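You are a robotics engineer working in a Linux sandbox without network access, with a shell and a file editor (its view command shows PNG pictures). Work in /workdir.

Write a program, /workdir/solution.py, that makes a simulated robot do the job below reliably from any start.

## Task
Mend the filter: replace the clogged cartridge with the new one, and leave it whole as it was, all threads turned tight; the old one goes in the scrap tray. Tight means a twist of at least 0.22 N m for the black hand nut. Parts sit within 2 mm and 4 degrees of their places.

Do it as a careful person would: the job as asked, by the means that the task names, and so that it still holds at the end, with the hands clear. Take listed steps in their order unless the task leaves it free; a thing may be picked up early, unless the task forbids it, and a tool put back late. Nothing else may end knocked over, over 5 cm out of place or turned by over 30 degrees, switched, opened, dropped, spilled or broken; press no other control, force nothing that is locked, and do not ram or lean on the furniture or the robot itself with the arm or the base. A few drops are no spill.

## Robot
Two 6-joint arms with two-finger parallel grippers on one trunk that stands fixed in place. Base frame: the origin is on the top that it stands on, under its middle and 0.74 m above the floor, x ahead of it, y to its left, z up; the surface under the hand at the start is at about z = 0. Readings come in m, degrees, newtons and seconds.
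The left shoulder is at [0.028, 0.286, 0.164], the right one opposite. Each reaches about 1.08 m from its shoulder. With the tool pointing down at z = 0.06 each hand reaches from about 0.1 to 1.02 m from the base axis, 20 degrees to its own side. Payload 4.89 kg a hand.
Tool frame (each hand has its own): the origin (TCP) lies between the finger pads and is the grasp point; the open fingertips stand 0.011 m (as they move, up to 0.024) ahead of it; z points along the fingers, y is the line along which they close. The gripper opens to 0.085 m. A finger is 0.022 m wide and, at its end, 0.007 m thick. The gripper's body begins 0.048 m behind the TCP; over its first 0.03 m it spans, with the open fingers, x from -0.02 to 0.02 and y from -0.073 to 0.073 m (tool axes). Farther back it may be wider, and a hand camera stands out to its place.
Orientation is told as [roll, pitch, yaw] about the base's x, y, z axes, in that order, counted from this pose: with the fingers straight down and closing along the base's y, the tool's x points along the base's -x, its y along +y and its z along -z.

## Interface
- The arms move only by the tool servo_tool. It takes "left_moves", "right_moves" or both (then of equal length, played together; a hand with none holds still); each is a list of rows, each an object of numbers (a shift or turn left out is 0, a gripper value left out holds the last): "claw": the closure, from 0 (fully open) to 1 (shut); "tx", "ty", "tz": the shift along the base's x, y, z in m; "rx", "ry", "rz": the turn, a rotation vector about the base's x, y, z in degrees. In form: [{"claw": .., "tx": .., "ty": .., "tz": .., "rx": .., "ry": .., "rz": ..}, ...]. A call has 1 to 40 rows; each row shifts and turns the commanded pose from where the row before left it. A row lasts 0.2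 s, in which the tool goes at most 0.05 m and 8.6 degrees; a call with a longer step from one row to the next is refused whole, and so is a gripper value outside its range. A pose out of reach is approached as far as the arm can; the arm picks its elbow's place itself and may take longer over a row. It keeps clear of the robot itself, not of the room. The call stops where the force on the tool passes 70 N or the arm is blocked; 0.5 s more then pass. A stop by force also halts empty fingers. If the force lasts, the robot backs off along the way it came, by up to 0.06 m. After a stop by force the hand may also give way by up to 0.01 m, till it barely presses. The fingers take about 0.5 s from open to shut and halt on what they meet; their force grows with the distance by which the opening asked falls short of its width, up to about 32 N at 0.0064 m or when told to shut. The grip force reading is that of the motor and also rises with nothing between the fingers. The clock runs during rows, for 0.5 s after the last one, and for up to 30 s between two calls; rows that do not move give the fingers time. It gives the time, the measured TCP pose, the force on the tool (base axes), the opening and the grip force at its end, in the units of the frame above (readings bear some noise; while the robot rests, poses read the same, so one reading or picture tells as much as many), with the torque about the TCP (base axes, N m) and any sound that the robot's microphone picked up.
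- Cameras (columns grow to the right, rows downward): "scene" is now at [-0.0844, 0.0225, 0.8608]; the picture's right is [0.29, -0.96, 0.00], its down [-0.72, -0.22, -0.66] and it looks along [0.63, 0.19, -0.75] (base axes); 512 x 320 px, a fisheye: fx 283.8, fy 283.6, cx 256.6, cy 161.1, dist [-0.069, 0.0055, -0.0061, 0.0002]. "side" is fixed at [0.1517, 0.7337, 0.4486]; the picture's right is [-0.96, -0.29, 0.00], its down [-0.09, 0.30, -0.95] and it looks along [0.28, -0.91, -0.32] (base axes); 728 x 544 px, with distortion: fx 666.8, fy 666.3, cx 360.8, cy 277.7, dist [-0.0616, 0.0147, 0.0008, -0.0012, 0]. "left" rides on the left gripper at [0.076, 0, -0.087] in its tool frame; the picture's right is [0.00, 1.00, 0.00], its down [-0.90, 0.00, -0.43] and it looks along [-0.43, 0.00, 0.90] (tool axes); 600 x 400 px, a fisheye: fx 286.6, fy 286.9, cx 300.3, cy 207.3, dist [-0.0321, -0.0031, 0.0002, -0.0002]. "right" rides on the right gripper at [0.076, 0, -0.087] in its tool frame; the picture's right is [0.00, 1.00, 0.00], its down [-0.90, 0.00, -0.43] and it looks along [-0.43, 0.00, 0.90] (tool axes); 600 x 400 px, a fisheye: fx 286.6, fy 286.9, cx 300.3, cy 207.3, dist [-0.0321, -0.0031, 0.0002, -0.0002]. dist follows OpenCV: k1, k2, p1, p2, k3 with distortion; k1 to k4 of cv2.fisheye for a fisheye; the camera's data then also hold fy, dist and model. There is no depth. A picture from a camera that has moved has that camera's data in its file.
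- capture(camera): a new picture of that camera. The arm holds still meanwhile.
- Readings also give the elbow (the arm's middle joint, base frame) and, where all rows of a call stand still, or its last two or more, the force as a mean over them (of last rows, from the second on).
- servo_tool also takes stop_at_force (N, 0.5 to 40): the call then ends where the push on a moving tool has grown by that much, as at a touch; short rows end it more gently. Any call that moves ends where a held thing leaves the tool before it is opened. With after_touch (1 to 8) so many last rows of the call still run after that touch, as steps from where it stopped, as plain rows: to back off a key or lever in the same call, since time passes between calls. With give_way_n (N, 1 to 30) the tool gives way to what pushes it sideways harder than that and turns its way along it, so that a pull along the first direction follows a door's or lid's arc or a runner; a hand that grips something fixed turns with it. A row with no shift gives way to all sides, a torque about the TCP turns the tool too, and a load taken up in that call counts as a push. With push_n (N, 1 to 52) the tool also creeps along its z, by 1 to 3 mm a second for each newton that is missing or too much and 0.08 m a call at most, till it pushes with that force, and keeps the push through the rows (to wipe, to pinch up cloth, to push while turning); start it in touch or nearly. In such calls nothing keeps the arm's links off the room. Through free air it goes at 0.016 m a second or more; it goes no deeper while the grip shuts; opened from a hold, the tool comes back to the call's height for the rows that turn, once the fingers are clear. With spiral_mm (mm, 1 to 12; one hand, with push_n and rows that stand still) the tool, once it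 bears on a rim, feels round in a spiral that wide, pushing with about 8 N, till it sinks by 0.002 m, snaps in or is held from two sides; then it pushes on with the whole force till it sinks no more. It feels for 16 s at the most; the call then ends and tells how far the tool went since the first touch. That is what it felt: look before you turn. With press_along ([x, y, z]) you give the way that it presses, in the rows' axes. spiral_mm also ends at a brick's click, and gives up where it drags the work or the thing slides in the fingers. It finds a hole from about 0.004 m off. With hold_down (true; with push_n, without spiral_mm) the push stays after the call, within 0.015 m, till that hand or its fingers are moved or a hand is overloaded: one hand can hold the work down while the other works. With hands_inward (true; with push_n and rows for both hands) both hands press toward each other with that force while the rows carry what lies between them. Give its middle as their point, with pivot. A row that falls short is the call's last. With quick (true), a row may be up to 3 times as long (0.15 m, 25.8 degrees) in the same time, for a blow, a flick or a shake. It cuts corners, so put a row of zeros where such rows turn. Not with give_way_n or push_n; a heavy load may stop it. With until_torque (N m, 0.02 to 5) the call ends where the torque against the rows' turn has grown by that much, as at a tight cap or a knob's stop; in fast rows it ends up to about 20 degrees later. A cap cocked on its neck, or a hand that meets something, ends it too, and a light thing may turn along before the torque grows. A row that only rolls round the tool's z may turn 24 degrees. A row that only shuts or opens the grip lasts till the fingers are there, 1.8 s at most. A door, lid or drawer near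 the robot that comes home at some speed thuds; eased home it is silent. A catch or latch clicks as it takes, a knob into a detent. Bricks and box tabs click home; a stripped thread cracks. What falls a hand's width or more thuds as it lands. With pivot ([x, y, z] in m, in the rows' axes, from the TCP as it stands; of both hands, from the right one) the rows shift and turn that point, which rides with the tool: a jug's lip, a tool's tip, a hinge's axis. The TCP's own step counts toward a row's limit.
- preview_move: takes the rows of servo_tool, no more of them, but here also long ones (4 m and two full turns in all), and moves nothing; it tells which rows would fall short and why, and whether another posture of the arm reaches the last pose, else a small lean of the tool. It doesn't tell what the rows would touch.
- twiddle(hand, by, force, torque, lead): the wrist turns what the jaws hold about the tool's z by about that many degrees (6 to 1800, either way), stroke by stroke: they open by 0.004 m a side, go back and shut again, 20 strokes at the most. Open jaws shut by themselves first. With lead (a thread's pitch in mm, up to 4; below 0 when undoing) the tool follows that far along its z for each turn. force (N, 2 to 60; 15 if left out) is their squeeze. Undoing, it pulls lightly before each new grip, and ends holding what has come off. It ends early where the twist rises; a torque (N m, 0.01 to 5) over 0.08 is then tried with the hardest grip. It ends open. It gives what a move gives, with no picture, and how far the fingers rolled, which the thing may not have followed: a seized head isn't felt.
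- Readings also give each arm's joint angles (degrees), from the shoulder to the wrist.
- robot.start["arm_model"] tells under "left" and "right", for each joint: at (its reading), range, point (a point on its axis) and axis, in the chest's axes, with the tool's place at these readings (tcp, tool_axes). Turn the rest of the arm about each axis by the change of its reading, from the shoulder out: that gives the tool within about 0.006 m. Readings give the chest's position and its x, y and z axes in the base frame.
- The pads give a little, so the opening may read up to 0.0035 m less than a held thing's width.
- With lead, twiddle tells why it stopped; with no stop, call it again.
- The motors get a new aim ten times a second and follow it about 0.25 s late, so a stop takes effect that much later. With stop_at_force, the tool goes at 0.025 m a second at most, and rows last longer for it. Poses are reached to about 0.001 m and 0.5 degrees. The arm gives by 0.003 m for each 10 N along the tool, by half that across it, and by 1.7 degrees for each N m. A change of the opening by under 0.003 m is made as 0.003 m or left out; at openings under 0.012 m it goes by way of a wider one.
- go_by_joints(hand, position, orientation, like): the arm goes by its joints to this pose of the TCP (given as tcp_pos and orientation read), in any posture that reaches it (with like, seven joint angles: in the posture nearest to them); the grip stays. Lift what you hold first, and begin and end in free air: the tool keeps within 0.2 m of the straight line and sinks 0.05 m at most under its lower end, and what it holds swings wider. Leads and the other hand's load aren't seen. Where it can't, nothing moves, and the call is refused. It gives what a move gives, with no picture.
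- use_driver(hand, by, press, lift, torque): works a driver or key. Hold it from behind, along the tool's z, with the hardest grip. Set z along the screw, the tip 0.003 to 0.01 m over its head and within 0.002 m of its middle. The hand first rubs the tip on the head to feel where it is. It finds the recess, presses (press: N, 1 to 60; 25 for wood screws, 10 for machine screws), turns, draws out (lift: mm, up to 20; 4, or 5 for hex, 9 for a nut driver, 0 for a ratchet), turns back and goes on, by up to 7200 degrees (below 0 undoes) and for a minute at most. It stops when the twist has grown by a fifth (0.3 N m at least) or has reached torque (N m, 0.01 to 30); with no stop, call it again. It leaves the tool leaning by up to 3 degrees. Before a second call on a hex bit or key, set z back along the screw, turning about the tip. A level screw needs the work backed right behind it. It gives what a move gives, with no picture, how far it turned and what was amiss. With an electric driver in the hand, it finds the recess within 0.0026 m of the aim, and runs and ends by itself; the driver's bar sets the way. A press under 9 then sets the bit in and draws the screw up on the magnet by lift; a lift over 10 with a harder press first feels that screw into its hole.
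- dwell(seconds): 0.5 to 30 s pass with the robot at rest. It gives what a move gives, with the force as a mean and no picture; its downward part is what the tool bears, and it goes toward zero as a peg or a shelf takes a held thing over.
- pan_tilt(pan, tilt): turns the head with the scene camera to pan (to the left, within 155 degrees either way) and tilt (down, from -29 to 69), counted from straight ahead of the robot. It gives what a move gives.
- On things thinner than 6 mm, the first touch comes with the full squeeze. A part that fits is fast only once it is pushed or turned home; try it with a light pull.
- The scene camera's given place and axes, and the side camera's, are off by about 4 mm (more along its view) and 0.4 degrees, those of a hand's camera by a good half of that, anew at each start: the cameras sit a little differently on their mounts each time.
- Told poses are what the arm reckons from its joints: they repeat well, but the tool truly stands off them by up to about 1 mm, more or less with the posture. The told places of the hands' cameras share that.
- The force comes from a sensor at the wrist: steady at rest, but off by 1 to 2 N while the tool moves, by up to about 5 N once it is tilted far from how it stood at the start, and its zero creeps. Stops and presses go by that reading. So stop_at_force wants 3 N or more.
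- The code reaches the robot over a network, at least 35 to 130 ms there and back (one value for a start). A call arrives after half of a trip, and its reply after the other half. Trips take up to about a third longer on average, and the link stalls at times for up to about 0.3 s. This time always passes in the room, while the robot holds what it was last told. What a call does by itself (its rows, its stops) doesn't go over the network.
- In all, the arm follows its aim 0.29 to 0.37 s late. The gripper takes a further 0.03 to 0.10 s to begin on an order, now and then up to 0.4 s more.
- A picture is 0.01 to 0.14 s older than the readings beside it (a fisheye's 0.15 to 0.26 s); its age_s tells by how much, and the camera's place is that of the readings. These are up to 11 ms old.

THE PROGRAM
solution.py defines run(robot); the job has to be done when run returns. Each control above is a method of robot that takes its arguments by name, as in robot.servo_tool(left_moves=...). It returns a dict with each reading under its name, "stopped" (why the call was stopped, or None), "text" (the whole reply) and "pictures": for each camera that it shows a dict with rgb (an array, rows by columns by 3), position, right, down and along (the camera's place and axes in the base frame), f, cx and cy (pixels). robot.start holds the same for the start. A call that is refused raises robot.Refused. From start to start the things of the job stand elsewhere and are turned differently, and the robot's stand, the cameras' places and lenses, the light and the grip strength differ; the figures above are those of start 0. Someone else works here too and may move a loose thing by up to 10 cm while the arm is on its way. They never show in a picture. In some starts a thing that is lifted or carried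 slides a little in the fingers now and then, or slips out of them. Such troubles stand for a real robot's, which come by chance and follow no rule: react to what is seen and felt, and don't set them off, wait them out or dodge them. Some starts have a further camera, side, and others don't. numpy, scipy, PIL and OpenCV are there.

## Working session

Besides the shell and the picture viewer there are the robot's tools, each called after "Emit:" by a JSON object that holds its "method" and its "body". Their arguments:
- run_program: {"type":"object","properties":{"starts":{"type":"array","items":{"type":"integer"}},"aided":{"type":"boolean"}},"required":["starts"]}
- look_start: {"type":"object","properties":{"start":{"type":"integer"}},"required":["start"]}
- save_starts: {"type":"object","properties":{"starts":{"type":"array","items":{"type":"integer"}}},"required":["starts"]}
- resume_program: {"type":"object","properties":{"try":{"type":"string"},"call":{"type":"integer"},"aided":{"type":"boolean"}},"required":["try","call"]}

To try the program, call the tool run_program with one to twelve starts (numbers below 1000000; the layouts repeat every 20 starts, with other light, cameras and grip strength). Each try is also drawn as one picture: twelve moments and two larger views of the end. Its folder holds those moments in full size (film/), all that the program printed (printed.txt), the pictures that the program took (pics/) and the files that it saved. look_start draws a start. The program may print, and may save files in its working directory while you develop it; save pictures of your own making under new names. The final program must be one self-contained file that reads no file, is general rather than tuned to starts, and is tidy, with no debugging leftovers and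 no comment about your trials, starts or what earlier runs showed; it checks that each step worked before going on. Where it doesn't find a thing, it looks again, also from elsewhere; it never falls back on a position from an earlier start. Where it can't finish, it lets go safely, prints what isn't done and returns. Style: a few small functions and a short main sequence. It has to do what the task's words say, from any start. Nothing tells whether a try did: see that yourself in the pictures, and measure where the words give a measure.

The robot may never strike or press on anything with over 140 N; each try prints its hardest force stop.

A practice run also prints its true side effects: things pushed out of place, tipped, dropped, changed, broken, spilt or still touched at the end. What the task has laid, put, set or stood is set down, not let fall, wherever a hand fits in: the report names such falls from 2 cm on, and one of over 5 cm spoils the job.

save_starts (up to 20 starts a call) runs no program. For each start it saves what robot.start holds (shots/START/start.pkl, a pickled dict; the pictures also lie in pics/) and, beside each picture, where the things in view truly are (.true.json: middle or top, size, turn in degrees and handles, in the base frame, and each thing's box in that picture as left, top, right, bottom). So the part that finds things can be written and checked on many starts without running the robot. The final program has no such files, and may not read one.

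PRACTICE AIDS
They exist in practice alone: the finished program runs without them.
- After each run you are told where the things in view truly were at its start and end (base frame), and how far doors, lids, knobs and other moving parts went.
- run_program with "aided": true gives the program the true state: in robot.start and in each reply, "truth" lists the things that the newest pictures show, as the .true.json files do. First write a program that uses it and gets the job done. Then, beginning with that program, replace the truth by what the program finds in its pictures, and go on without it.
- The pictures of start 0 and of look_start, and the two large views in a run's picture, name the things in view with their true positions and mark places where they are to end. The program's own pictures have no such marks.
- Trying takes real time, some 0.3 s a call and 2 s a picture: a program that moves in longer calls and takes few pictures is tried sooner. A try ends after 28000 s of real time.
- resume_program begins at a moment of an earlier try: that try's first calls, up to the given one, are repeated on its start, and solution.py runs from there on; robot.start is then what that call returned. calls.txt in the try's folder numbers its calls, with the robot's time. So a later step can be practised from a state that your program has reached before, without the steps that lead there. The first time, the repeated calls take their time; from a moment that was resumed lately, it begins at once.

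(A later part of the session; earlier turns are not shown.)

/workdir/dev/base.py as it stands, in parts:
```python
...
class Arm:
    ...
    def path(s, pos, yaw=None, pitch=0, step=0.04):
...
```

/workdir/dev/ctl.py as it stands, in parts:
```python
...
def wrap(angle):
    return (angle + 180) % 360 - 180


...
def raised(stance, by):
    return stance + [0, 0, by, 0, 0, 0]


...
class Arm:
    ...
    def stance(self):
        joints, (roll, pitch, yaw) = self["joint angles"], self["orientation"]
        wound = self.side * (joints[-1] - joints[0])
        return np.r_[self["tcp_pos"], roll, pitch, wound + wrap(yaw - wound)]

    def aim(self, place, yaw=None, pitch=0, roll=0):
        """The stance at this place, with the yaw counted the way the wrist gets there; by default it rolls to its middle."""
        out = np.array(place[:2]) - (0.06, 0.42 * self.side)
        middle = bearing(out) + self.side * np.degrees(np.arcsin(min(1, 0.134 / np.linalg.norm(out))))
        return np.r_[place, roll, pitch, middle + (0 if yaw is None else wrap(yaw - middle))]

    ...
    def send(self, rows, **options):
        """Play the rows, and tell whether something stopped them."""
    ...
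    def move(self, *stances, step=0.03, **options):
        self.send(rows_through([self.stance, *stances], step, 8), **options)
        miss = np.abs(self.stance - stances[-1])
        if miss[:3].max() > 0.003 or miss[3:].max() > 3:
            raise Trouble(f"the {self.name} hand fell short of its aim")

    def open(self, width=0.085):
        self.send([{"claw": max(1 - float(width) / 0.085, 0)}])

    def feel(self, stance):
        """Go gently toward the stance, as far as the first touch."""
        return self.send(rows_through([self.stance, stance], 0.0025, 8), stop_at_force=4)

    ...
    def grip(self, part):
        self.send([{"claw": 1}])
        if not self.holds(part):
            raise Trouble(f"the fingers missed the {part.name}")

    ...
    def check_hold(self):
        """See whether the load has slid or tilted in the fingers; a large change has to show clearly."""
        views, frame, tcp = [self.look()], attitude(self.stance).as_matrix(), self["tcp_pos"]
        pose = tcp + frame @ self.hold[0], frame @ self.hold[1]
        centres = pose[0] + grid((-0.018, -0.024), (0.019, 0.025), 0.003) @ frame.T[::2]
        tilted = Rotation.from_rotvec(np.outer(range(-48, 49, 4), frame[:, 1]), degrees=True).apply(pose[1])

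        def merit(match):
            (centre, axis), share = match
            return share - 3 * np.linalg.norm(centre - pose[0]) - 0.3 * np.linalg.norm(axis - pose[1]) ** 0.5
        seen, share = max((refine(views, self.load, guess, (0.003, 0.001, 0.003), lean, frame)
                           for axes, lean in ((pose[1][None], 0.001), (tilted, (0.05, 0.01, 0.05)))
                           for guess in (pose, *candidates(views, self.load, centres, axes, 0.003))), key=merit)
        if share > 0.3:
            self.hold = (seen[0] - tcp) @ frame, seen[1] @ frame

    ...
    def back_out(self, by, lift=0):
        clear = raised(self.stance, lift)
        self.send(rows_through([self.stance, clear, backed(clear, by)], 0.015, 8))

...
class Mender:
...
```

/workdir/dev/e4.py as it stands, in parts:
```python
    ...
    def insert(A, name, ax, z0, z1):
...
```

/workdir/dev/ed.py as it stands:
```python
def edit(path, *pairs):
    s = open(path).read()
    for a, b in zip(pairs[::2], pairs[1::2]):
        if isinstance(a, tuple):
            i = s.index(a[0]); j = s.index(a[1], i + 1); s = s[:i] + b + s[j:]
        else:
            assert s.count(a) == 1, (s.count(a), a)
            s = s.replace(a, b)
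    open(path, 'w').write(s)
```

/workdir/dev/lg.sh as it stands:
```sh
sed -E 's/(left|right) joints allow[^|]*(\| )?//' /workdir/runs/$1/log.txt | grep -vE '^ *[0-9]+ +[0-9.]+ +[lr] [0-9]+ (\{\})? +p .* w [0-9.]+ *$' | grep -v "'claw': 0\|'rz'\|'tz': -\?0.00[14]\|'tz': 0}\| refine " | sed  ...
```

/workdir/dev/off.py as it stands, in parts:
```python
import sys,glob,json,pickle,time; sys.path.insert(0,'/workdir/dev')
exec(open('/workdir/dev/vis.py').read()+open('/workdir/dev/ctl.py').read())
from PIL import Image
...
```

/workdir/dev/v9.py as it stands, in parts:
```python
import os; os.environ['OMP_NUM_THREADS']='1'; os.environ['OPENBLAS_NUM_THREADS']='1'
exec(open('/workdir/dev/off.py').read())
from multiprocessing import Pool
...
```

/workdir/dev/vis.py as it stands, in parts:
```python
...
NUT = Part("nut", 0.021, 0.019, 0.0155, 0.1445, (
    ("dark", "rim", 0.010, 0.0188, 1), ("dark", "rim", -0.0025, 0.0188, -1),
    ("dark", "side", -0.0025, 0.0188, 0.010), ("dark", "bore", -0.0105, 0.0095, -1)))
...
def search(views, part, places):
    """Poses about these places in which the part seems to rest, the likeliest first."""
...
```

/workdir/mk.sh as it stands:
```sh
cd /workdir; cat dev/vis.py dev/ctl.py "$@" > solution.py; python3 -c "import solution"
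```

```bash
cd /workdir && python3 - <<'EOF'
import sys; sys.path.insert(0,'/workdir/dev')
from ed import edit
edit('/workdir/dev/ctl.py', "0.3 * np.linalg.norm(axis - pose[1]) ** 0.5", "0.3 * np.cbrt(np.linalg.norm(axis - pose[1]))", "(pose[1][None], 0.001)", "(pose[1][None], 0)")
EOF
python3 dev/v9.py; sed -n '/> put_on nut/,/> scrap/p' runs/019_start25/log.txt | grep -v refine | sed -E 's/ +/ /g; s/(left|right) joints allow[^|]*//' | cut -c1-210
```

```text
bell 010_start2 266 [ 2.1  0.5 -5.6] -0.7 [1.1 0.8 2.0]
bell 010_start2 291 [-0.3  1.5  2.3] -3.0 [-0.6  1.5  9.0]
bell 010_start2 318 [ 1.5  0.7 -4.0] -1.9 [-0.9  0.7  2.8]
nut 010_start24 264 [ 2.1  0.2 -7.3] 0.2 [-0.2  0.2 -5.4]
nut 010_start24 386 [ 2.1  0.5 -7.8] 0.4 [  2.0   0.2 -15.1]
new cartridge 014_start24 268 [ 3.1  0.4 -2.0] 0.2 [-15.0   0.0 -21.1]
bell 016_start17 176 [ 1.8  0.3 -2.6] -23.9 [ 3.6  0.4 -3.8]
nut 016_start19 600 [-4.7  0.2  9.7] -1.7 [-5.7 -0.4  8.4]
bell 017_start2 149 [-0.2  1.4 -4.1] 1.7 [  0.6   1.1 -16.1]
bell 018_start116 333 [0.4 0.7 0.6] 0.5 [ 0.7  1.0 -9.9]
nut 018_start116 364 [0.3 0.0 0.4] 0.3 [-0.2  0.7 -4.3]
bell 019_start105 158 [ 2.3 -0.0 -6.5] 0.0 [ 2.3  0.4 -7.4]
bell 019_start108 319 [ 2.4 -1.9 -6.3] 0.2 [  2.4  -1.5 -11.5]
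nut 019_start2 199 [-5.1  1.3 -5.7] -0.8 [ 1.6  0.9 -0.8]
new cartridge 019_start2 389 [ 0.7  0.9 -1.8] 0.6 [ 0.3  1.0 -5.7]
bell 89 [ 1.0 -0.0  0.5] [0.9 0.7 1.7]
clogged cartridge 54 [ 0.9  0.4 -1.3] [0.8 1.1 0.6]
new cartridge 66 [ 1.3  0.5 -1.5] [0.9 0.9 0.8]
nut 102 [ 0.3  0.1 -0.2] [1.1 0.9 1.6]
 353 680.4 > put_on nut
 353 680.4 > over_filter
 356 688.5 match label 1.00 [333.5 94.6 10.0] ax (-173, 0) ERR [ 1.5 -1.4 -66.0] tilt 0
 358 689.6 hold nut [0.9, 0.41, 0.9, 0.17, 0.17, 0.9, 0.63, 0.3, 0.9, 0.49] [ -0.9 -0.0 -15.6] [ 0.0 -0.0] -> [ 1.5 -0.7 -16.4] [-0.0 -0.0] | [335.5 94.3 182.4] ax [ 0.1 -0.3] ERR [ 1.5 -0.7 -0.6] tilt 0
 361 695.1 l 13 {'stop_at_force': 4} p [331.7 95.5 167.9] [0.3, 0.1, 7.2] F [-0.1, 1.4, 0.1] T [-0.04, 0.04, -0.02] w 0.0376 stopped in row 13 (left hand): the force on the tool changed by as much as was asked
 362 696.1 l 1 {'claw': 0.3224} p [331.7 95.5 167.9] [0.3, 0.1, 7.2] F [0.0, 0.0, -0.4] T [0.01, 0.01, -0.01] w 0.0584 
 364 699.1 l 1 {'claw': 0.0} p [331.6 95.0 213.1] [-0.1, 0.4, 7.2] F [0.1, -0.3, -0.6] T [0.04, 0.02, -0.02] w 0.0851 
 364 699.1 > screw_on
 364 699.1 > over_filter
 367 701.6 match label 1.00 [333.5 94.4 10.0] ax (-173, 0) ERR [ 1.5 -1.6 -66.0] tilt 0
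 368 705.7 l 15 {'claw': 0.3} p [334.0 94.3 200.1] [0.1, -0.2, 124.4] F [0.2, -0.1, -0.3] T [0.02, 0.04, -0.01] w 0.0591 
 369 707.8 l 7 {'stop_at_force': 6} p [333.0 94.1 166.9] [0.1, -0.2, 124.2] F [-0.2, 0.1, 0.1] T [-0.01, -0.03, -0.01] w 0.0591 
 370 709.6 l 1 {'claw': 1} p [333.1 94.5 167.2] [-0.1, 0.1, 124.2] F [0.0, 0.1, -0.1] T [0.0, -0.02, -0.02] w 0.0373 
 371 710.4 l 1 {'tz': -0.0015} p [333.1 94.5 167.2] [-0.2, 0.1, 124.2] F [-1.0, 0.9, 4.8] T [0.04, 0.04, -0.03] w 0.0373 
 372 719.5 l 39 {'rz': -8, 'tz': -0.0} {'until_torque': 0.12} p [334.3 92.9 166.0] [-0.2, 0.3, 172.7] F [5.3, -6.1, 0.7] T [0.12, 0.07, 0.01] w 0.0373 
 373 724.2 l 15 {'claw': 0.3} p [332.6 94.5 164.7] [0.0, 0.1, 124.2] F [0.2, -0.3, -0.5] T [0.03, 0.05, -0.01] w 0.0597 
 374 725.0 l 1 {'stop_at_force': 6} p [333.5 93.9 166.9] [0.0, 0.1, 124.0] F [0.1, -0.1, -0.4] T [0.02, 0.03, -0.01] w 0.0597 
 375 726.3 l 1 {'claw': 1} p [332.6 93.3 167.1] [0.2, 0.1, 124.3] F [-2.5, -3.4, -0.4] T [0.06, -0.03, -0.03] w 0.038 
 376 727.1 l 1 {'tz': -0.0015} p [332.6 93.3 167.1] [0.2, 0.1, 124.3] F [-2.6, -2.7, 2.4] T [0.05, 0.01, -0.02] w 0.038 
 377 736.8 l 39 {'rz': -8, 'tz': -0.0} {'until_torque': 0.12} p [332.4 92.9 165.7] [0.1, -0.4, 172.4] F [-3.7, -5.6, 0.1] T [0.07, 0.03, 0.01] w 0.038 
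 378 741.1 l 15 {'claw': 0.3} p [333.6 94.4 165.7] [0.2, -0.2, 124.2] F [0.0, -0.2, -0.3] T [0.03, 0.02, -0.02] w 0.0597 
 379 742.0 l 1 {'stop_at_force': 6} p [333.2 94.6 165.4] [0.0, 0.3, 124.1] F [0.0, 0.0, -0.5] T [0.0, 0.02, -0.01] w 0.0597 
 380 743.0 l 1 {'claw': 1} p [332.0 93.8 165.6] [-0.1, 0.3, 124.4] F [-2.5, -2.9, -0.6] T [-0.12, 0.06, -0.04] w 0.037 
 381 743.9 l 1 {'tz': -0.0015} p [332.1 93.8 165.6] [-0.1, 0.2, 124.4] F [-6.4, 0.5, 6.0] T [-0.14, 0.06, -0.03] w 0.037 
 382 753.1 l 39 {'rz': -8, 'tz': -0.0} {'until_torque': 0.12} p [331.7 93.9 164.5] [0.0, -0.3, 172.6] F [-7.7, -1.1, 3.5] T [0.04, 0.18, 0.02] w 0.037 
 383 757.9 l 15 {'claw': 0.3} p [332.9 94.3 163.2] [-0.1, 0.1, 124.1] F [0.2, 0.5, -0.5] T [-0.07, 0.04, -0.01] w 0.0597 
 384 758.8 l 1 {'stop_at_force': 6} p [332.8 94.4 164.1] [-0.1, 0.1, 124.1] F [0.3, 0.2, -0.4] T [-0.01, 0.06, -0.01] w 0.0597 
 385 760.5 l 1 {'claw': 1} p [332.2 93.5 164.4] [0.2, 0.1, 124.4] F [-4.7, -0.8, 0.4] T [-0.02, -0.01, 0.03] w 0.0376 
 386 761.3 l 1 {'tz': -0.0015} p [332.2 93.5 164.4] [0.1, 0.1, 124.4] F [-5.3, -0.4, 3.2] T [0.0, 0.02, 0.01] w 0.0376 
 387 769.8 l 39 {'rz': -8, 'tz': -0.0} {'until_torque': 0.12} p [332.2 93.4 163.0] [0.0, 0.0, 172.6] F [-4.6, -0.8, 0.2] T [-0.02, 0.03, 0.03] w 0.0376 
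 388 774.0 l 15 {'claw': 0.3} p [333.3 94.2 163.1] [-0.1, 0.1, 124.3] F [0.0, -0.2, -0.1] T [0.03, 0.02, -0.02] w 0.0591 
 389 774.9 l 1 {'stop_at_force': 6} p [333.3 94.2 163.0] [-0.1, 0.1, 124.3] F [0.0, -0.2, -0.3] T [0.03, 0.02, -0.01] w 0.0591 
 390 776.8 l 1 {'claw': 1} p [332.1 93.5 162.7] [0.2, 0.1, 124.3] F [-4.4, -4.8, 0.5] T [0.1, 0.02, 0.01] w 0.0376 
 391 777.6 l 1 {'tz': -0.0015} p [332.0 93.5 162.7] [0.1, 0.2, 124.3] F [-2.5, -3.3, 2.5] T [0.08, 0.03, 0.01] w 0.0376 
 392 786.1 l 39 {'rz': -8, 'tz': -0.0} {'until_torque': 0.12} p [332.5 93.5 161.8] [0.0, 0.1, 172.3] F [-1.8, -3.5, 0.1] T [0.06, 0.01, 0.01] w 0.0376 
 393 790.0 l 15 {'claw': 0.3} p [333.4 94.2 161.5] [0.0, -0.3, 124.5] F [0.1, 0.1, -0.1] T [-0.01, 0.03, -0.01] w 0.0591 
 394 790.8 l 1 {'stop_at_force': 6} p [333.4 94.3 162.3] [-0.2, 0.2, 124.0] F [-0.1, -0.3, -0.4] T [0.04, 0.0, -0.02] w 0.0591 
 395 791.9 l 1 {'claw': 1} p [332.3 93.6 162.3] [0.0, 0.1, 124.0] F [-3.7, -2.9, -0.1] T [0.02, 0.07, -0.03] w 0.037 
 396 792.8 l 1 {'tz': -0.0015} p [332.2 93.6 162.3] [0.0, 0.2, 124.0] F [-2.1, -3.1, 2.4] T [0.07, 0.12, -0.01] w 0.037 
 397 801.2 l 39 {'rz': -8, 'tz': -0.0} {'until_torque': 0.12} p [332.1 93.7 161.3] [0.0, 0.2, 172.2] F [-2.4, -3.3, 2.4] T [0.1, 0.04, 0.02] w 0.037 
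 398 805.5 l 15 {'claw': 0.3} p [332.9 94.8 160.4] [0.0, 0.4, 124.4] F [0.2, -0.3, 0.3] T [0.04, 0.07, -0.02] w 0.0597 
 399 806.4 l 1 {'stop_at_force': 6} p [333.0 94.7 160.5] [0.3, -0.2, 124.4] F [0.2, -0.5, -0.1] T [0.07, 0.04, -0.01] w 0.0597 
 400 807.6 l 1 {'claw': 1} p [332.5 93.6 161.2] [0.4, -0.2, 124.3] F [-3.1, -3.2, -0.2] T [-0.04, 0.12, -0.01] w 0.038 
 401 808.5 l 1 {'tz': -0.0015} p [332.5 93.6 161.2] [0.3, -0.2, 124.3] F [-2.2, -3.1, 2.3] T [-0.01, 0.15, 0.01] w 0.038 
 402 816.9 l 39 {'rz': -8, 'tz': -0.0} {'until_torque': 0.12} p [332.6 93.6 160.1] [0.0, -0.1, -176.1] F [-0.5, -0.1, -0.1] T [-0.23, -0.03, -0.18] w 0.038 stopped in row 39 (left hand): the torque grew by the 
 402 816.9 > tighten
 403 818.1 l 2 {'tz': 0.0015} p [332.5 93.7 161.7] [0.0, -0.1, -175.5] F [0.0, -0.3, -0.5] T [0.04, 0.02, -0.02] w 0.0597 
 405 823.5 l 1 {'claw': 1} p [332.4 93.6 161.5] [0.0, -0.2, -31.9] F [0.3, -0.3, -0.2] T [-0.32, 0.17, -0.06] w 0.0376 
 406 824.3 l 1 {'tz': -0.004} p [332.4 93.6 161.4] [0.0, -0.2, -31.9] F [-2.4, 1.5, 11.0] T [0.1, 0.13, 0.07] w 0.0376 
 407 825.6 l 3 {'rz': -2} p [332.6 93.4 161.2] [-0.1, -0.3, -33.8] F [-1.4, 0.7, 9.3] T [0.01, 0.03, 0.12] w 0.0376 
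 408 826.8 l 3 {'rz': -2} p [333.1 93.3 160.9] [-0.1, 0.2, -35.5] F [-1.8, 0.8, 9.9] T [0.0, 0.06, 0.13] w 0.0373 
 409 828.1 l 3 {'rz': -2} p [333.1 93.3 160.9] [-0.1, 0.2, -37.5] F [-1.9, 0.8, 7.8] T [0.1, 0.04, 0.24] w 0.0373 
 410 829.3 l 3 {'rz': -2} p [333.0 93.2 160.8] [-0.1, 0.2, -39.4] F [-2.2, 0.5, 7.1] T [0.01, 0.01, 0.13] w 0.0373 
 411 830.6 l 3 {'rz': -2} p [332.8 93.4 160.5] [-0.1, 0.2, -41.5] F [-1.5, 0.1, 7.1] T [0.12, 0.03, 0.11] w 0.0373 
 412 831.8 l 3 {'rz': -2} p [332.9 93.4 160.5] [-0.2, 0.2, -43.2] F [-1.3, 0.4, 7.5] T [0.02, 0.03, 0.26] w 0.037 
 413 833.1 l 3 {'rz': -2} p [332.9 93.3 160.4] [-0.3, 0.2, -45.2] F [-1.0, 0.2, 7.1] T [0.03, 0.09, 0.29] w 0.037 
 414 834.3 l 3 {'rz': -2} p [332.9 93.3 160.4] [-0.3, 0.2, -47.1] F [-1.8, 0.6, 7.7] T [-0.03, 0.08, 0.31] w 0.037 
 415 836.0 l 1 {'tz': 0.004} p [332.8 93.3 160.3] [-0.2, 0.2, -47.7] F [1.9, 0.1, -4.2] T [-0.3, 0.14, 0.19] w 0.037 
 416 838.3 l 1 {'claw': 0.3294} p [332.6 93.4 159.2] [-0.3, 0.2, -47.8] F [0.1, -0.2, 0.3] T [0.05, 0.04, -0.01] w 0.0578 
 418 841.3 l 1 {'claw': 0.0} p [332.7 93.9 206.0] [-0.3, 0.2, -47.8] F [0.1, 0.0, -0.4] T [0.01, 0.03, -0.01] w 0.0851 
 418 841.3 > probe nut
 420 844.2 l 1 {'claw': 0.7} p [333.4 94.8 204.1] [0.4, -0.2, -47.8] F [0.1, -0.4, -0.4] T [0.06, 0.02, -0.01] w 0.0251 
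 421 847.3 l 13 {'stop_at_force': 4} p [333.2 94.7 178.5] [-0.1, -0.3, -47.8] F [0.2, -0.1, 0.7] T [0.01, 0.05, 0.0] w 0.0251 stopped in row 13 (left hand): the force on the tool changed by as much as was asked
 423 849.4 l 1 {'claw': 0.0} p [333.3 94.3 203.5] [0.2, 0.3, -47.8] F [-0.1, -0.7, -0.4] T [0.11, -0.01, -0.02] w 0.0851 
 423 849.4 > scrap clogged cartridge
```

```bash
cd /workdir && python3 - <<'EOF'
import glob,re
for f in sorted(glob.glob('runs/01[4-9]*/log.txt')):
    L=open(f).read().split('\n'); out=[]; on=0
    for i,l in enumerate(L):
        if '> tighten' in l: on=1; out.append('|')
        elif '> ' in l and 'hold' not in l: on=0
        m=re.search(r"F \[.*?, .*?, (.*?)\] T \[.*?, .*?, (.*?)\]",l)
        if on and m:
            if "'rz': -2" in l: out.append(m[2])
            elif "'tz': -0.004" in l: out.append(f'(F{m[1]})')
            elif "'tz': 0.004" in l: out.append(f'[{m[2]}]')
    if out: print(f.split('/')[1],' '.join(out))
EOF
```

```text
014_start2 | (F10.9) 0.17 0.13 0.26 0.33 [0.24]
014_start45 | (F12.0) 0.17 0.19 0.17 0.22 0.2 0.22 0.11 0.2 0.32 0.19 0.42 [0.26]
015_start11 | (F9.3) 0.18 0.18 0.24 0.21 0.2 0.07 0.03 0.05 0.11 0.38 [-0.2]
015_start13 | (F11.0) 0.17 0.23 0.15 0.21 0.32 0.38 [0.41]
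016_start11 | (F9.8) 0.18 0.09 0.33 0.23 0.26 0.4 [0.47]
016_start14 | (F11.1) 0.22 0.21 0.05 0.24 0.33 [0.04]
016_start17 | (F10.7) 0.22 0.2 0.32 0.26 0.3 0.33 0.29 0.5 [0.12]
016_start19 | (F11.4) 0.33 0.27 0.34 0.24 0.3 0.22 0.24 0.11 0.07 0.42 [0.13]
016_start3 | (F8.1) 0.21 0.24 0.12 0.36 0.3 0.33 0.44 [0.16]
016_start6 | (F10.1) 0.12 0.07 -0.04 -0.02 0.24 0.11 -0.04 0.38 [0.21]
017_start104 | (F8.5) 0.21 0.14 0.28 0.41 [0.28]
017_start105 | (F10.2) 0.17 0.25 0.27 0.35 [0.29]
017_start110 | (F8.2) 0.01 0.2 0.27 0.22 0.22 0.26 0.34 [0.19]
017_start115 | (F9.7) 0.17 0.27 0.22 0.15 0.17 0.02 0.07 0.24 0.21 0.31 [0.05]
017_start120 | (F8.5) 0.3 0.32 0.36 [0.23]
017_start2 | (F10.7) -0.07 0.22 0.19 0.07 0.08 0.34 [0.38]
017_start25 | (F9.4) 0.05 0.2 0.01 0.01 0.3 0.2 0.49 [0.14]
017_start9 | (F9.6) 0.14 0.15 0.29 0.29 0.35 [-0.01]
018_start108 | (F9.3) -0.07 0.13 0.06 0.28 0.32 0.42 [-0.06]
018_start110 | (F8.0) 0.13 0.23 0.21 0.25 0.32 [0.23]
018_start112 | (F10.2) 0.23 0.18 0.19 0.22 0.32 0.38 [0.19]
018_start115 | (F9.3) 0.04 0.19 0.14 0.25 0.33 [0.11]
018_start116 | (F9.2) 0.23 0.2 0.25 0.31 0.41 [0.41]
018_start130 | (F9.5) 0.18 0.18 0.17 0.19 0.26 0.23 0.23 0.25 0.18 0.21 0.43 [0.19]
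018_start24 | (F8.0) 0.34 [0.31]
018_start25 | (F11.4) 0.05 -0.03 0.14 0.2 0.35 [-0.19]
019_start105 | (F9.8) -0.13 0.13 0.07 0.31 [0.16]
019_start108 | (F9.5) 0.04 0.21 0.18 0.18 0.24 0.23 0.38 [0.4]
019_start115 | (F9.5) 0.11 0.02 0.18 0.14 0.12 0.19 0.35 [0.18]
019_start116 | (F8.5) -0.09 0.06 0.25 0.08 0.31 0.33 0.34 [0.16]
019_start123 | (F11.8) 0.23 0.2 0.31 0.28 0.34 0.36 0.46 [-0.1]
019_start127 | (F10.8) 0.21 0.25 0.21 0.34 0.4 [0.33]
019_start131 | (F9.4) -0.02 -0.05 0.27 0.28 0.34 [-0.04]
019_start24 | (F9.9) 0.23 0.19 0.21 0.31 [0.34]
019_start25 | (F11.0) 0.12 0.13 0.24 0.13 0.11 0.26 0.29 0.31 [0.19]
```

```bash
cd /workdir && cat > dev/x_tight.py <<'EOF'

def run(robot):
    np.set_printoptions(suppress=True, precision=2, linewidth=220)
    m = Mender(robot); arm = min((m.arm, m.idle), key=lambda a: a.stance[2]); rod = arm.stance[:2]
    def truth():
        T = {t['name']: t for t in robot.capture(camera=arm.name)['truth'] if 'centre' in t}
        return [(T[k]['yaw'], T[k]['tilt']) if k in T else None for k in ('black hand nut', 'clear filter bell', 'water filter head')]
    print([t for t in robot.capture(camera=arm.name)['truth'] if 'nut' in t['name']])
    def show(tag):
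        one = []
        for _ in range(6):
            arm.send([{}]); one.append(arm['ft_torque'][2])
        many = []
        for _ in range(3):
            arm.send([{}] * 10); many.append(arm['ft_torque'][2])
        dw = [robot.dwell(seconds=2)[arm.name + '_ft_torque'][2] for _ in range(3)]
        print(tag, '%.1f' % arm.stance[5], np.array(one), 'rows', np.array(many), 'dwell', np.array(dw), 'F', arm['contact_force'], truth())
    arm.send([{"tz": 0.0015}, {"claw": 0.3}])
    arm.move(arm.aim([*rod, arm.stance[2]]))
    show('open'); arm.grip(NUT); show('grip'); arm.send([{"tz": -0.004}]); show('press')
    for k in range(12):
        arm.send([{"rz": -3}, {}, {}]); show(k)
    print(arm.readings['text'])
    for k in range(16):
        arm.send([{"rz": 3}, {}, {}]); show(-k)
EOF
sh mk.sh dev/x_tight.py
```

```text
(no output)
```

Emit:
{"method": "resume_program", "body": {"try": "runs/019_start25", "call": 402, "aided": true}}

```text
start 25: the program ran to its end; ended at 1514 s after 436 calls; force stops 0; side effects: filter nut is still touched; picture: runs/020_start25/film.png
truly, at the start (base frame, m): water filter head middle [0.332, 0.096, 0.076], turned -83.0 degrees; new cartridge middle [0.141, 0.197, 0.021], turned -12.0 degrees; clear filter bell middle [0.332, 0.096, 0.083], turned -83.0 degrees; black hand nut middle [0.332, 0.096, 0.144], turned -83.0 degrees; clogged cartridge middle [0.332, 0.096, 0.079], turned -83.0 degrees; scrap tray top [0.345, -0.083, 0.003], turned -95.0 degrees; water filter leaflet middle [0.608, 0.137, 0.133], turned -92.0 degrees; small green board middle [0.34, 0.31, 0.005], turned -90.0 degrees; scrap tray middle [0.345, -0.083, 0.015], turned -95.0 degrees
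truly, at the end (base frame, m): water filter head middle [0.332, 0.093, 0.076], turned -93.0 degrees; new cartridge middle [0.333, 0.093, 0.079], turned 153.0 degrees; clear filter bell middle [0.333, 0.093, 0.083], turned -119.0 degrees; black hand nut middle [0.332, 0.093, 0.145], turned -5.0 degrees; clogged cartridge middle [0.345, -0.081, 0.051], turned -91.0 degrees; scrap tray top [0.345, -0.083, 0.003], turned -95.0 degrees; scrap tray middle [0.345, -0.083, 0.015], turned -95.0 degrees; small green board middle [0.34, 0.31, 0.005], turned -90.0 degrees; water filter leaflet middle [0.608, 0.137, 0.133], turned -92.0 degrees; tall coffee glass middle [0.485, -0.52, 0.066], turned -90.0 degrees; glass holder middle [0.39, -0.497, 0.035], turned -90.0 degrees
]
head pan, tilt: [-32.7, 68.8]
0 -65.2 [0.08 0.05 0.09 0.12 0.03 0.26] rows [-0.14 -0.19 -0.22] dwell [ 0.24  0.29 -0.41] F [-1.5  0.1  0.6] [(-51.0, 0), (-119.0, 0), (-94.0, 0)]
-1 -62.3 [-0.44 -0.31 -0.34 -0.16  0.27  0.2 ] rows [0.25 0.   0.07] dwell [-0.28  0.17 -0.09] F [ 1.1 -1.6 -0.4] [(-48.0, 0), (-119.0, 0), (-94.0, 0)]
-2 -59.3 [-0.11  0.07 -0.11  0.24 -0.18  0.06] rows [-0.03  0.2  -0.07] dwell [ 0.17  0.2  -0.28] F [ 0.3  1.7 -0.3] [(-45.0, 0), (-119.0, 0), (-94.0, 0)]
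-3 -56.2 [ 0.13 -0.37  0.21  0.34  0.18 -0.32] rows [-0.38 -0.31  0.12] dwell [ 0.36 -0.01 -0.02] F [-0.1 -1.  -0.3] [(-41.0, 0), (-119.0, 0), (-93.0, 0)]
-4 -53.0 [-0.34 -0.19  0.15 -0.21  0.29  0.09] rows [ 0.   -0.18 -0.16] dwell [-0.18  0.33 -0.27] F [ 0.2 -1.7  0.1] [(-38.0, 0), (-119.0, 0), (-93.0, 0)]
-5 -49.9 [-0.21 -0.23 -0.25  0.02  0.18  0.25] rows [ 0.02 -0.06 -0.26] dwell [-0.16 -0.01 -0.01] F [-0.3 -0.9  0.4] [(-35.0, 0), (-119.0, 0), (-93.0, 0)]
-6 -47.1 [-0.07  0.19 -0.19  0.13 -0.06 -0.15] rows [-0.16 -0.09  0.2 ] dwell [0.16 0.2  0.2 ] F [ 1.5  0.1 -0.1] [(-32.0, 0), (-119.0, 0), (-93.0, 0)]
-7 -43.9 [-0.03 -0.13  0.11  0.05 -0.02 -0.12] rows [ 0.09 -0.11 -0.1 ] dwell [ 0.15 -0.11 -0.03] F [-0.4 -2.1 -0.3] [(-29.0, 0), (-119.0, 0), (-93.0, 0)]
-8 -41.1 [-0.02 -0.1  -0.04  0.11  0.04 -0.06] rows [-0.02  0.1   0.11] dwell [ 0.07 -0.08  0.11] F [1.1 1.4 0. ] [(-26.0, 0), (-119.0, 0), (-93.0, 0)]
-9 -38.0 [ 0.09 -0.05 -0.08  0.03 -0.05 -0.08] rows [ 0.03  0.03 -0.05] dwell [-0.09 -0.07  0.08] F [ 0.5 -1.3 -0.1] [(-23.0, 0), (-119.0, 0), (-93.0, 0)]
-10 -35.2 [-0.01 -0.02 -0.02 -0.01 -0.01 -0.01] rows [-0.01 -0.01 -0.01] dwell [-0.01 -0.01 -0.01] F [-0.1 -0.3  0.2] [(-20.0, 0), (-119.0, 0), (-94.0, 0)]
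-11 -32.3 [-0.04 -0.04 -0.03 -0.03 -0.03 -0.03] rows [-0.03 -0.02 -0.02] dwell [-0.02 -0.02 -0.02] F [ 0.1 -0.7  0.3] [(-17.0, 0), (-119.0, 0), (-93.0, 0)]
-12 -29.1 [-0.03 -0.03 -0.02 -0.02 -0.02 -0.02] rows [-0.02 -0.03 -0.02] dwell [-0.01 -0.01 -0.01] F [ 0.6  0.  -0.2] [(-14.0, 0), (-119.0, 0), (-93.0, 0)]
-13 -26.1 [-0.04 -0.04 -0.03 -0.03 -0.04 -0.04] rows [-0.03 -0.03 -0.02] dwell [-0.02 -0.03 -0.02] F [ 0.5  0.1 -0.1] [(-11.0, 0), (-119.0, 0), (-93.0, 0)]
-14 -23.3 [-0.05 -0.04 -0.04 -0.04 -0.05 -0.04] rows [-0.04 -0.04 -0.03] dwell [-0.03 -0.03 -0.03] F [ 0.2 -0.2 -0.2] [(-8.0, 0), (-119.0, 0), (-93.0, 0)]
-15 -20.0 [-0.02 -0.02 -0.02 -0.01 -0.02 -0.03] rows [-0.02 -0.01 -0.01] dwell [-0.02 -0.02 -0.01] F [ 0.2 -0.3  0. ] [(-5.0, 0), (-119.0, 0), (-93.0, 0)]
```

```bash
cd /workdir; head -n 38 runs/020_start25/printed.txt | cut -c1-330
```

```text
[{'name': 'black hand nut', 'centre': [0.332, 0.094, 0.145], 'size': [0.038, 0.038, 0.021], 'yaw': -25.0, 'tilt': 0, 'foot_top_z': [0.134, 0.155]}]
open -32.3 [-0.02 -0.01 -0.02 -0.02 -0.01 -0.01] rows [-0.01 -0.01 -0.01] dwell [-0.02 -0.02 -0.01] F [ 0.3  0.1 -0.2] [(-25.0, 0), (-114.0, 0), (-88.0, 0)]
grip -32.3 [-0.06  0.03 -0.11 -0.15  0.15  0.08] rows [-0.15 -0.12  0.09] dwell [-0.15  0.09 -0.1 ] F [-0.2 -0.7 -0.3] [(-23.0, 0), (-114.0, 0), (-88.0, 0)]
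press -32.3 [-0.12  0.03 -0.06 -0.11 -0.09  0.04] rows [-0.12 -0.1  -0.05] dwell [-0.09 -0.04 -0.1 ] F [-1.  -0.6  4.3] [(-20.0, 0), (-114.0, 0), (-88.0, 0)]
0 -34.8 [-0.11 -0.1   0.1  -0.03 -0.06 -0.08] rows [0.05 0.11 0.01] dwell [ 0.08  0.06 -0.11] F [ 0.7  0.  -0.3] [(-20.0, 0), (-114.0, 0), (-88.0, 0)]
1 -38.0 [-0.12  0.01  0.02 -0.02 -0.12  0.15] rows [ 0.01  0.07 -0.06] dwell [-0.12  0.03  0.14] F [-0.7 -0.6  0.1] [(-23.0, 0), (-114.0, 0), (-88.0, 0)]
2 -40.8 [-0.15  0.07 -0.02  0.12 -0.16 -0.01] rows [-0.1   0.13  0.  ] dwell [ 0.14  0.16 -0.17] F [-0.1  0.   0.2] [(-26.0, 0), (-114.0, 0), (-88.0, 0)]
3 -44.0 [ 0.23 -0.18  0.25  0.08 -0.22 -0.17] rows [ 0.24  0.19 -0.2 ] dwell [ 0.06 -0.16  0.24] F [-0.1 -1.1  0.1] [(-29.0, 0), (-114.0, 0), (-88.0, 0)]
4 -47.1 [ 0.18  0.19  0.04 -0.2  -0.08  0.31] rows [-0.25  0.13 -0.26] dwell [-0.22 -0.13 -0.02] F [-0.3 -0.7 -0.2] [(-32.0, 0), (-114.0, 0), (-88.0, 0)]
5 -49.8 [0.27 0.18 0.35 0.35 0.33 0.29] rows [-0.25  0.34  0.36] dwell [-0.16 -0.08 -0.17] F [0.4 0.8 0.1] [(-34.0, 0), (-114.0, 0), (-88.0, 0)]
6 -52.7 [-0.12  0.43 -0.05 -0.24 -0.08  0.33] rows [ 0.28 -0.11 -0.25] dwell [ 0.28 -0.25 -0.18] F [-0.9 -1.1 -0.2] [(-37.0, 0), (-114.0, 0), (-89.0, 0)]
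7 -55.9 [-0.11  0.38 -0.06  0.03  0.27  0.41] rows [ 0.4  -0.22 -0.15] dwell [-0.23  0.15 -0.22] F [-0.8 -2.4  0.1] [(-40.0, 0), (-114.0, 0), (-89.0, 0)]
8 -58.8 [-0.16 -0.04  0.01  0.2   0.27  0.02] rows [0.29 0.02 0.16] dwell [ 0.08  0.21 -0.15] F [-2.3  0.6  0.8] [(-43.0, 0), (-115.0, 0), (-90.0, 0)]
9 -61.7 [ 0.06  0.45  0.19 -0.07  0.18  0.25] rows [0.08 0.12 0.15] dwell [-0.11 -0.09 -0.08] F [ 0.  -2.2  0.3] [(-45.0, 0), (-117.0, 0), (-91.0, 0)]
10 -64.6 [0.12 0.26 0.24 0.16 0.09 0.3 ] rows [-0.09  0.21 -0.14] dwell [0.33 0.23 0.35] F [-3.4  1.7  1.9] [(-48.0, 0), (-118.0, 0), (-93.0, 0)]
11 -67.8 [ 0.19  0.2   0.26  0.   -0.03  0.3 ] rows [0.18 0.2  0.2 ] dwell [ 0.19 -0.14  0.09] F [-0.2 -1.  -0.2] [(-51.0, 0), (-119.0, 0), (-94.0, 0)]
clock: 1148.8
left_tcp_pos: [0.3325, 0.0938, 0.1584]
left_orientation: [-0.1, 0.0, -67.8]
left_contact_force: [-0.2, -1.0, -0.2]
left_mean force: [-2.13, 0.16, 0.43]
left_ft_torque: [0.18, 0.05, 0.2]
left_width: 0.037
left_grasp_force: 33.3
left_joint angles: [31.7, -5.6, 0.0, 124.0, 118.3, 89.9, -36.1]
left_elbow: [0.0209, 0.4361, 0.5871]
right_tcp_pos: [0.5502, -0.3592, 0.4205]
right_orientation: [-0.1, -0.3, -8.6]
right_contact_force: [0.1, 0.5, -0.1]
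right_mean force: [0.3, 0.58, 0.01]
right_ft_torque: [-0.1, 0.02, -0.02]
right_width: 0.0851
right_grasp_force: 0.0
right_joint angles: [-8.6, -1.5, 0.0, 80.7, 79.5, 90.1, 0.0]
right_elbow: [0.05, -0.4109, 0.5889]
left joints allow a turn about the tool's z of: [130.0, -210.0]
chest position: [0.0001, 0.0001, 0.1639]
chest axes: [[1.0, 0.0, 0.0], [0.0, 1.0, 0.0], [0.0, 0.0, 1.0]]
```

```bash
cd /workdir && cat > dev/x_tight.py <<'EOF'

def run(robot):
    np.set_printoptions(suppress=True, precision=2, linewidth=220)
    m = Mender(robot); arm = min((m.arm, m.idle), key=lambda a: a.stance[2]); rod = arm.stance[:2]
    out = open('x.txt', 'w')
    def truth():
        T = {t['name']: t for t in robot.capture(camera=arm.name)['truth'] if 'centre' in t}
        return 'rel', wrap(T['black hand nut']['yaw'] - T['water filter head']['yaw']), 'head', T['water filter head']['yaw']
    def show(tag):
        one = [arm['ft_torque'][2]]
        for _ in range(5):
            arm.readings.update(robot.dwell(seconds=0.5)); one.append(arm['ft_torque'][2])
        print(tag, '%.1f z%.1f' % (arm.stance[5], arm.stance[2] * 1000), np.array(one), 'F', arm['contact_force'], 'g', arm['grasp_force'], arm['width'], *truth(), file=out, flush=True)
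    arm.send([{"tz": 0.0015}, {"claw": 0.3}])
    home = arm.aim([*rod, arm.stance[2]])
    arm.move(home)
    show('open'); arm.open(0.0362); show('light grip'); arm.send([{"tz": -0.005}]); show('press')
    for k in range(7):
        arm.send([{"rz": -2}]); show(k)
    arm.open(0.06); show('open'); arm.move(raised(home, 0.04)); arm.open(0.0255)
    arm.feel(raised(home, 0.01)); show('tips')
    arm.send([{}] * 5, push_n=35); show('push')
    for k in range(10):
        arm.send([{"rz": -2}]); show(k)
    for k in range(18):
        arm.send([{"rz": 2.5}]); show(-k)
    arm.back_out(0.04)
EOF
sh mk.sh dev/x_tight.py
```

```text
(no output)
```

Emit:
{"method": "resume_program", "body": {"try": "runs/019_start25", "call": 402, "aided": true}}

```text
start 25: the program ran to its end; ended at 1087 s after 291 calls; force stops 0; side effects: none; picture: runs/021_start25/film.png
truly, at the start (base frame, m): water filter head middle [0.332, 0.096, 0.076], turned -83.0 degrees; new cartridge middle [0.141, 0.197, 0.021], turned -12.0 degrees; clear filter bell middle [0.332, 0.096, 0.083], turned -83.0 degrees; black hand nut middle [0.332, 0.096, 0.144], turned -83.0 degrees; clogged cartridge middle [0.332, 0.096, 0.079], turned -83.0 degrees; scrap tray top [0.345, -0.083, 0.003], turned -95.0 degrees; water filter leaflet middle [0.608, 0.137, 0.133], turned -92.0 degrees; small green board middle [0.34, 0.31, 0.005], turned -90.0 degrees; scrap tray middle [0.345, -0.083, 0.015], turned -95.0 degrees
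truly, at the end (base frame, m): water filter head middle [0.332, 0.094, 0.076], turned -88.0 degrees; new cartridge middle [0.333, 0.093, 0.079], turned 158.0 degrees; clear filter bell middle [0.333, 0.093, 0.083], turned -114.0 degrees; black hand nut middle [0.332, 0.094, 0.145], turned 6.0 degrees; clogged cartridge middle [0.345, -0.081, 0.051], turned -91.0 degrees; scrap tray top [0.345, -0.083, 0.003], turned -95.0 degrees; scrap tray middle [0.345, -0.083, 0.015], turned -95.0 degrees; small green board middle [0.34, 0.31, 0.005], turned -90.0 degrees; water filter leaflet middle [0.608, 0.137, 0.133], turned -92.0 degrees; tall coffee glass middle [0.485, -0.52, 0.066], turned -90.0 degrees; glass holder middle [0.39, -0.497, 0.035], turned -90.0 degrees
```

```bash
cd /workdir && cat $(ls -d runs/* | tail -1)/x.txt
```

```text
open -31.9 z161.4 [-0.02 -0.02 -0.01 -0.02 -0.01 -0.01] F [ 0.2 -0.3 -0.1] g 0.1 0.0597 rel 63.0 head -88.0
light grip -32.0 z161.3 [-0.14 -0.2   0.04 -0.07 -0.06  0.01] F [ 0.2  0.3 -0.5] g 18.2 0.0376 rel 63.0 head -88.0
press -31.7 z156.4 [-0.08 -0.03  0.   -0.04 -0.04 -0.04] F [-0.1  0.3  0.7] g 2.9 0.0376 rel 63.0 head -88.0
0 -33.4 z156.4 [ 0.16 -0.02 -0.02 -0.01 -0.04 -0.02] F [ 0.1 -0.6 -0.2] g 1.7 0.0373 rel 63.0 head -88.0
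1 -35.3 z156.4 [-0.01 -0.02 -0.01 -0.01 -0.03 -0.01] F [ 0.1 -0.8  0.1] g 1.6 0.0373 rel 63.0 head -88.0
2 -37.3 z156.4 [-0.01 -0.01 -0.03 -0.02 -0.02 -0.03] F [-0.2 -0.4  0.1] g 1.3 0.037 rel 63.0 head -88.0
3 -39.4 z156.4 [-0.01  0.    0.    0.   -0.01 -0.01] F [-0.1 -0.1  0.2] g 0.0 0.0363 rel 64.0 head -88.0
4 -41.4 z156.4 [0.02 0.01 0.01 0.02 0.01 0.02] F [ 0.   0.1 -0.1] g 0.5 0.037 rel 64.0 head -88.0
5 -43.5 z156.4 [0.02 0.02 0.01 0.02 0.02 0.01] F [0.  0.  0.2] g 1.6 0.0373 rel 63.0 head -88.0
6 -45.6 z156.4 [0.05 0.04 0.02 0.02 0.01 0.02] F [ 0.2 -0.4  0. ] g 2.1 0.0373 rel 63.0 head -88.0
open -45.5 z156.3 [0.   0.   0.   0.   0.01 0.  ] F [ 0.  -0.2  0.2] g 0.0 0.0601 rel 63.0 head -88.0
tips -31.6 z178.4 [ 0.   -0.01  0.   -0.01 -0.01 -0.01] F [ 0.  -0.3  0.1] g 0.1 0.0251 rel 63.0 head -88.0
push -31.6 z178.2 [-0.04  0.    0.01  0.   -0.02  0.  ] F [-7.8  4.2 36.1] g 3.7 0.0264 rel 63.0 head -88.0
0 -33.4 z178.2 [0.13 0.14 0.12 0.1  0.09 0.11] F [-7.2  4.  36.5] g 4.2 0.0264 rel 62.0 head -88.0
1 -35.3 z178.4 [0.16 0.17 0.16 0.1  0.12 0.13] F [-7.8  4.5 36.2] g 4.2 0.0264 rel 60.0 head -88.0
2 -37.3 z178.4 [0.23 0.19 0.17 0.17 0.12 0.11] F [-7.7  4.2 36.5] g 3.8 0.0264 rel 58.0 head -88.0
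3 -39.2 z178.4 [0.25 0.22 0.23 0.22 0.21 0.19] F [-7.7  4.3 36.1] g 4.0 0.0264 rel 56.0 head -88.0
4 -41.5 z178.4 [0.31 0.26 0.23 0.23 0.23 0.21] F [-6.9  4.9 36.2] g 3.9 0.0264 rel 54.0 head -88.0
5 -43.4 z178.3 [0.34 0.32 0.31 0.3  0.27 0.26] F [-3.7  1.9 34.9] g 3.7 0.0264 rel 53.0 head -88.0
6 -45.2 z178.2 [0.3  0.29 0.29 0.27 0.28 0.26] F [-3.7  1.8 35.2] g 3.9 0.0264 rel 52.0 head -88.0
7 -47.3 z178.0 [0.26 0.29 0.28 0.27 0.25 0.24] F [-3.3  0.4 35.1] g 3.6 0.0264 rel 52.0 head -88.0
8 -49.4 z178.2 [0.26 0.26 0.26 0.24 0.23 0.24] F [-1.  -0.2 33.6] g 3.0 0.0248 rel 52.0 head -88.0
9 -51.0 z178.1 [0.31 0.29 0.29 0.27 0.28 0.28] F [-1.  -0.4 33.7] g 3.4 0.0251 rel 53.0 head -89.0
0 -49.5 z178.1 [-0.28 -0.24 -0.24 -0.19 -0.18 -0.17] F [-1.9 -0.1 34.3] g 3.9 0.0251 rel 53.0 head -89.0
-1 -46.8 z178.1 [-0.29 -0.27 -0.22 -0.18 -0.15 -0.15] F [-1.7 -0.5 35. ] g 3.6 0.0251 rel 55.0 head -88.0
-2 -44.6 z178.1 [-0.15 -0.15 -0.14 -0.16 -0.13 -0.14] F [-1.3  1.2 34.5] g 4.5 0.0251 rel 57.0 head -88.0
-3 -42.0 z178.1 [-0.2  -0.19 -0.15 -0.13 -0.13 -0.12] F [-1.3  0.5 34. ] g 3.8 0.0251 rel 59.0 head -88.0
-4 -39.3 z178.1 [-0.16 -0.13 -0.11 -0.11 -0.07 -0.07] F [-1.8  0.  34.8] g 3.2 0.0251 rel 62.0 head -88.0
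-5 -36.9 z178.1 [-0.12 -0.1  -0.09 -0.07 -0.07 -0.07] F [-2.   0.4 34.9] g 4.0 0.0251 rel 64.0 head -88.0
-6 -34.4 z178.1 [-0.08 -0.07 -0.07 -0.07 -0.06 -0.06] F [-2.3  0.3 34.4] g 3.9 0.0251 rel 67.0 head -88.0
-7 -31.8 z178.1 [-0.06 -0.05 -0.05 -0.03 -0.04 -0.02] F [-1.5  0.9 34.7] g 4.0 0.0251 rel 69.0 head -88.0
-8 -29.5 z178.2 [-0.05 -0.04 -0.03 -0.03 -0.03 -0.03] F [-1.8  0.4 34.6] g 4.3 0.0251 rel 71.0 head -88.0
-9 -26.9 z178.2 [-0.05 -0.05 -0.05 -0.05 -0.05 -0.04] F [-1.7  0.6 33.7] g 3.2 0.0251 rel 74.0 head -88.0
-10 -24.3 z178.2 [-0.06 -0.05 -0.05 -0.05 -0.05 -0.04] F [-2.3  0.4 34.3] g 3.3 0.0251 rel 77.0 head -88.0
-11 -21.7 z178.2 [-0.05 -0.05 -0.05 -0.05 -0.05 -0.04] F [-1.3  1.2 33.9] g 3.7 0.0251 rel 79.0 head -88.0
-12 -19.2 z178.3 [-0.04 -0.02 -0.01  0.02 -0.01  0.02] F [-0.6  1.3 34.4] g 4.2 0.0251 rel 81.0 head -88.0
-13 -16.8 z178.3 [-0.06 -0.04 -0.02 -0.01 -0.01 -0.01] F [-0.3  1.6 34.5] g 3.8 0.0251 rel 84.0 head -88.0
-14 -14.1 z178.3 [-0.06 -0.06 -0.04 -0.03 -0.05 -0.05] F [ 2.5  1.1 34.2] g 3.6 0.0251 rel 86.0 head -88.0
-15 -11.6 z178.3 [-0.06 -0.06 -0.05 -0.05 -0.05 -0.04] F [ 0.   2.1 34.4] g 3.6 0.0251 rel 89.0 head -88.0
-16 -9.3 z178.3 [ 0.03 -0.02 -0.02 -0.02 -0.01 -0.02] F [-0.5  2.3 34.4] g 3.3 0.0251 rel 91.0 head -88.0
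-17 -6.8 z178.3 [-0.07 -0.06 -0.05 -0.04 -0.06 -0.04] F [-0.3  2.5 34.5] g 3.5 0.0251 rel 94.0 head -88.0
```

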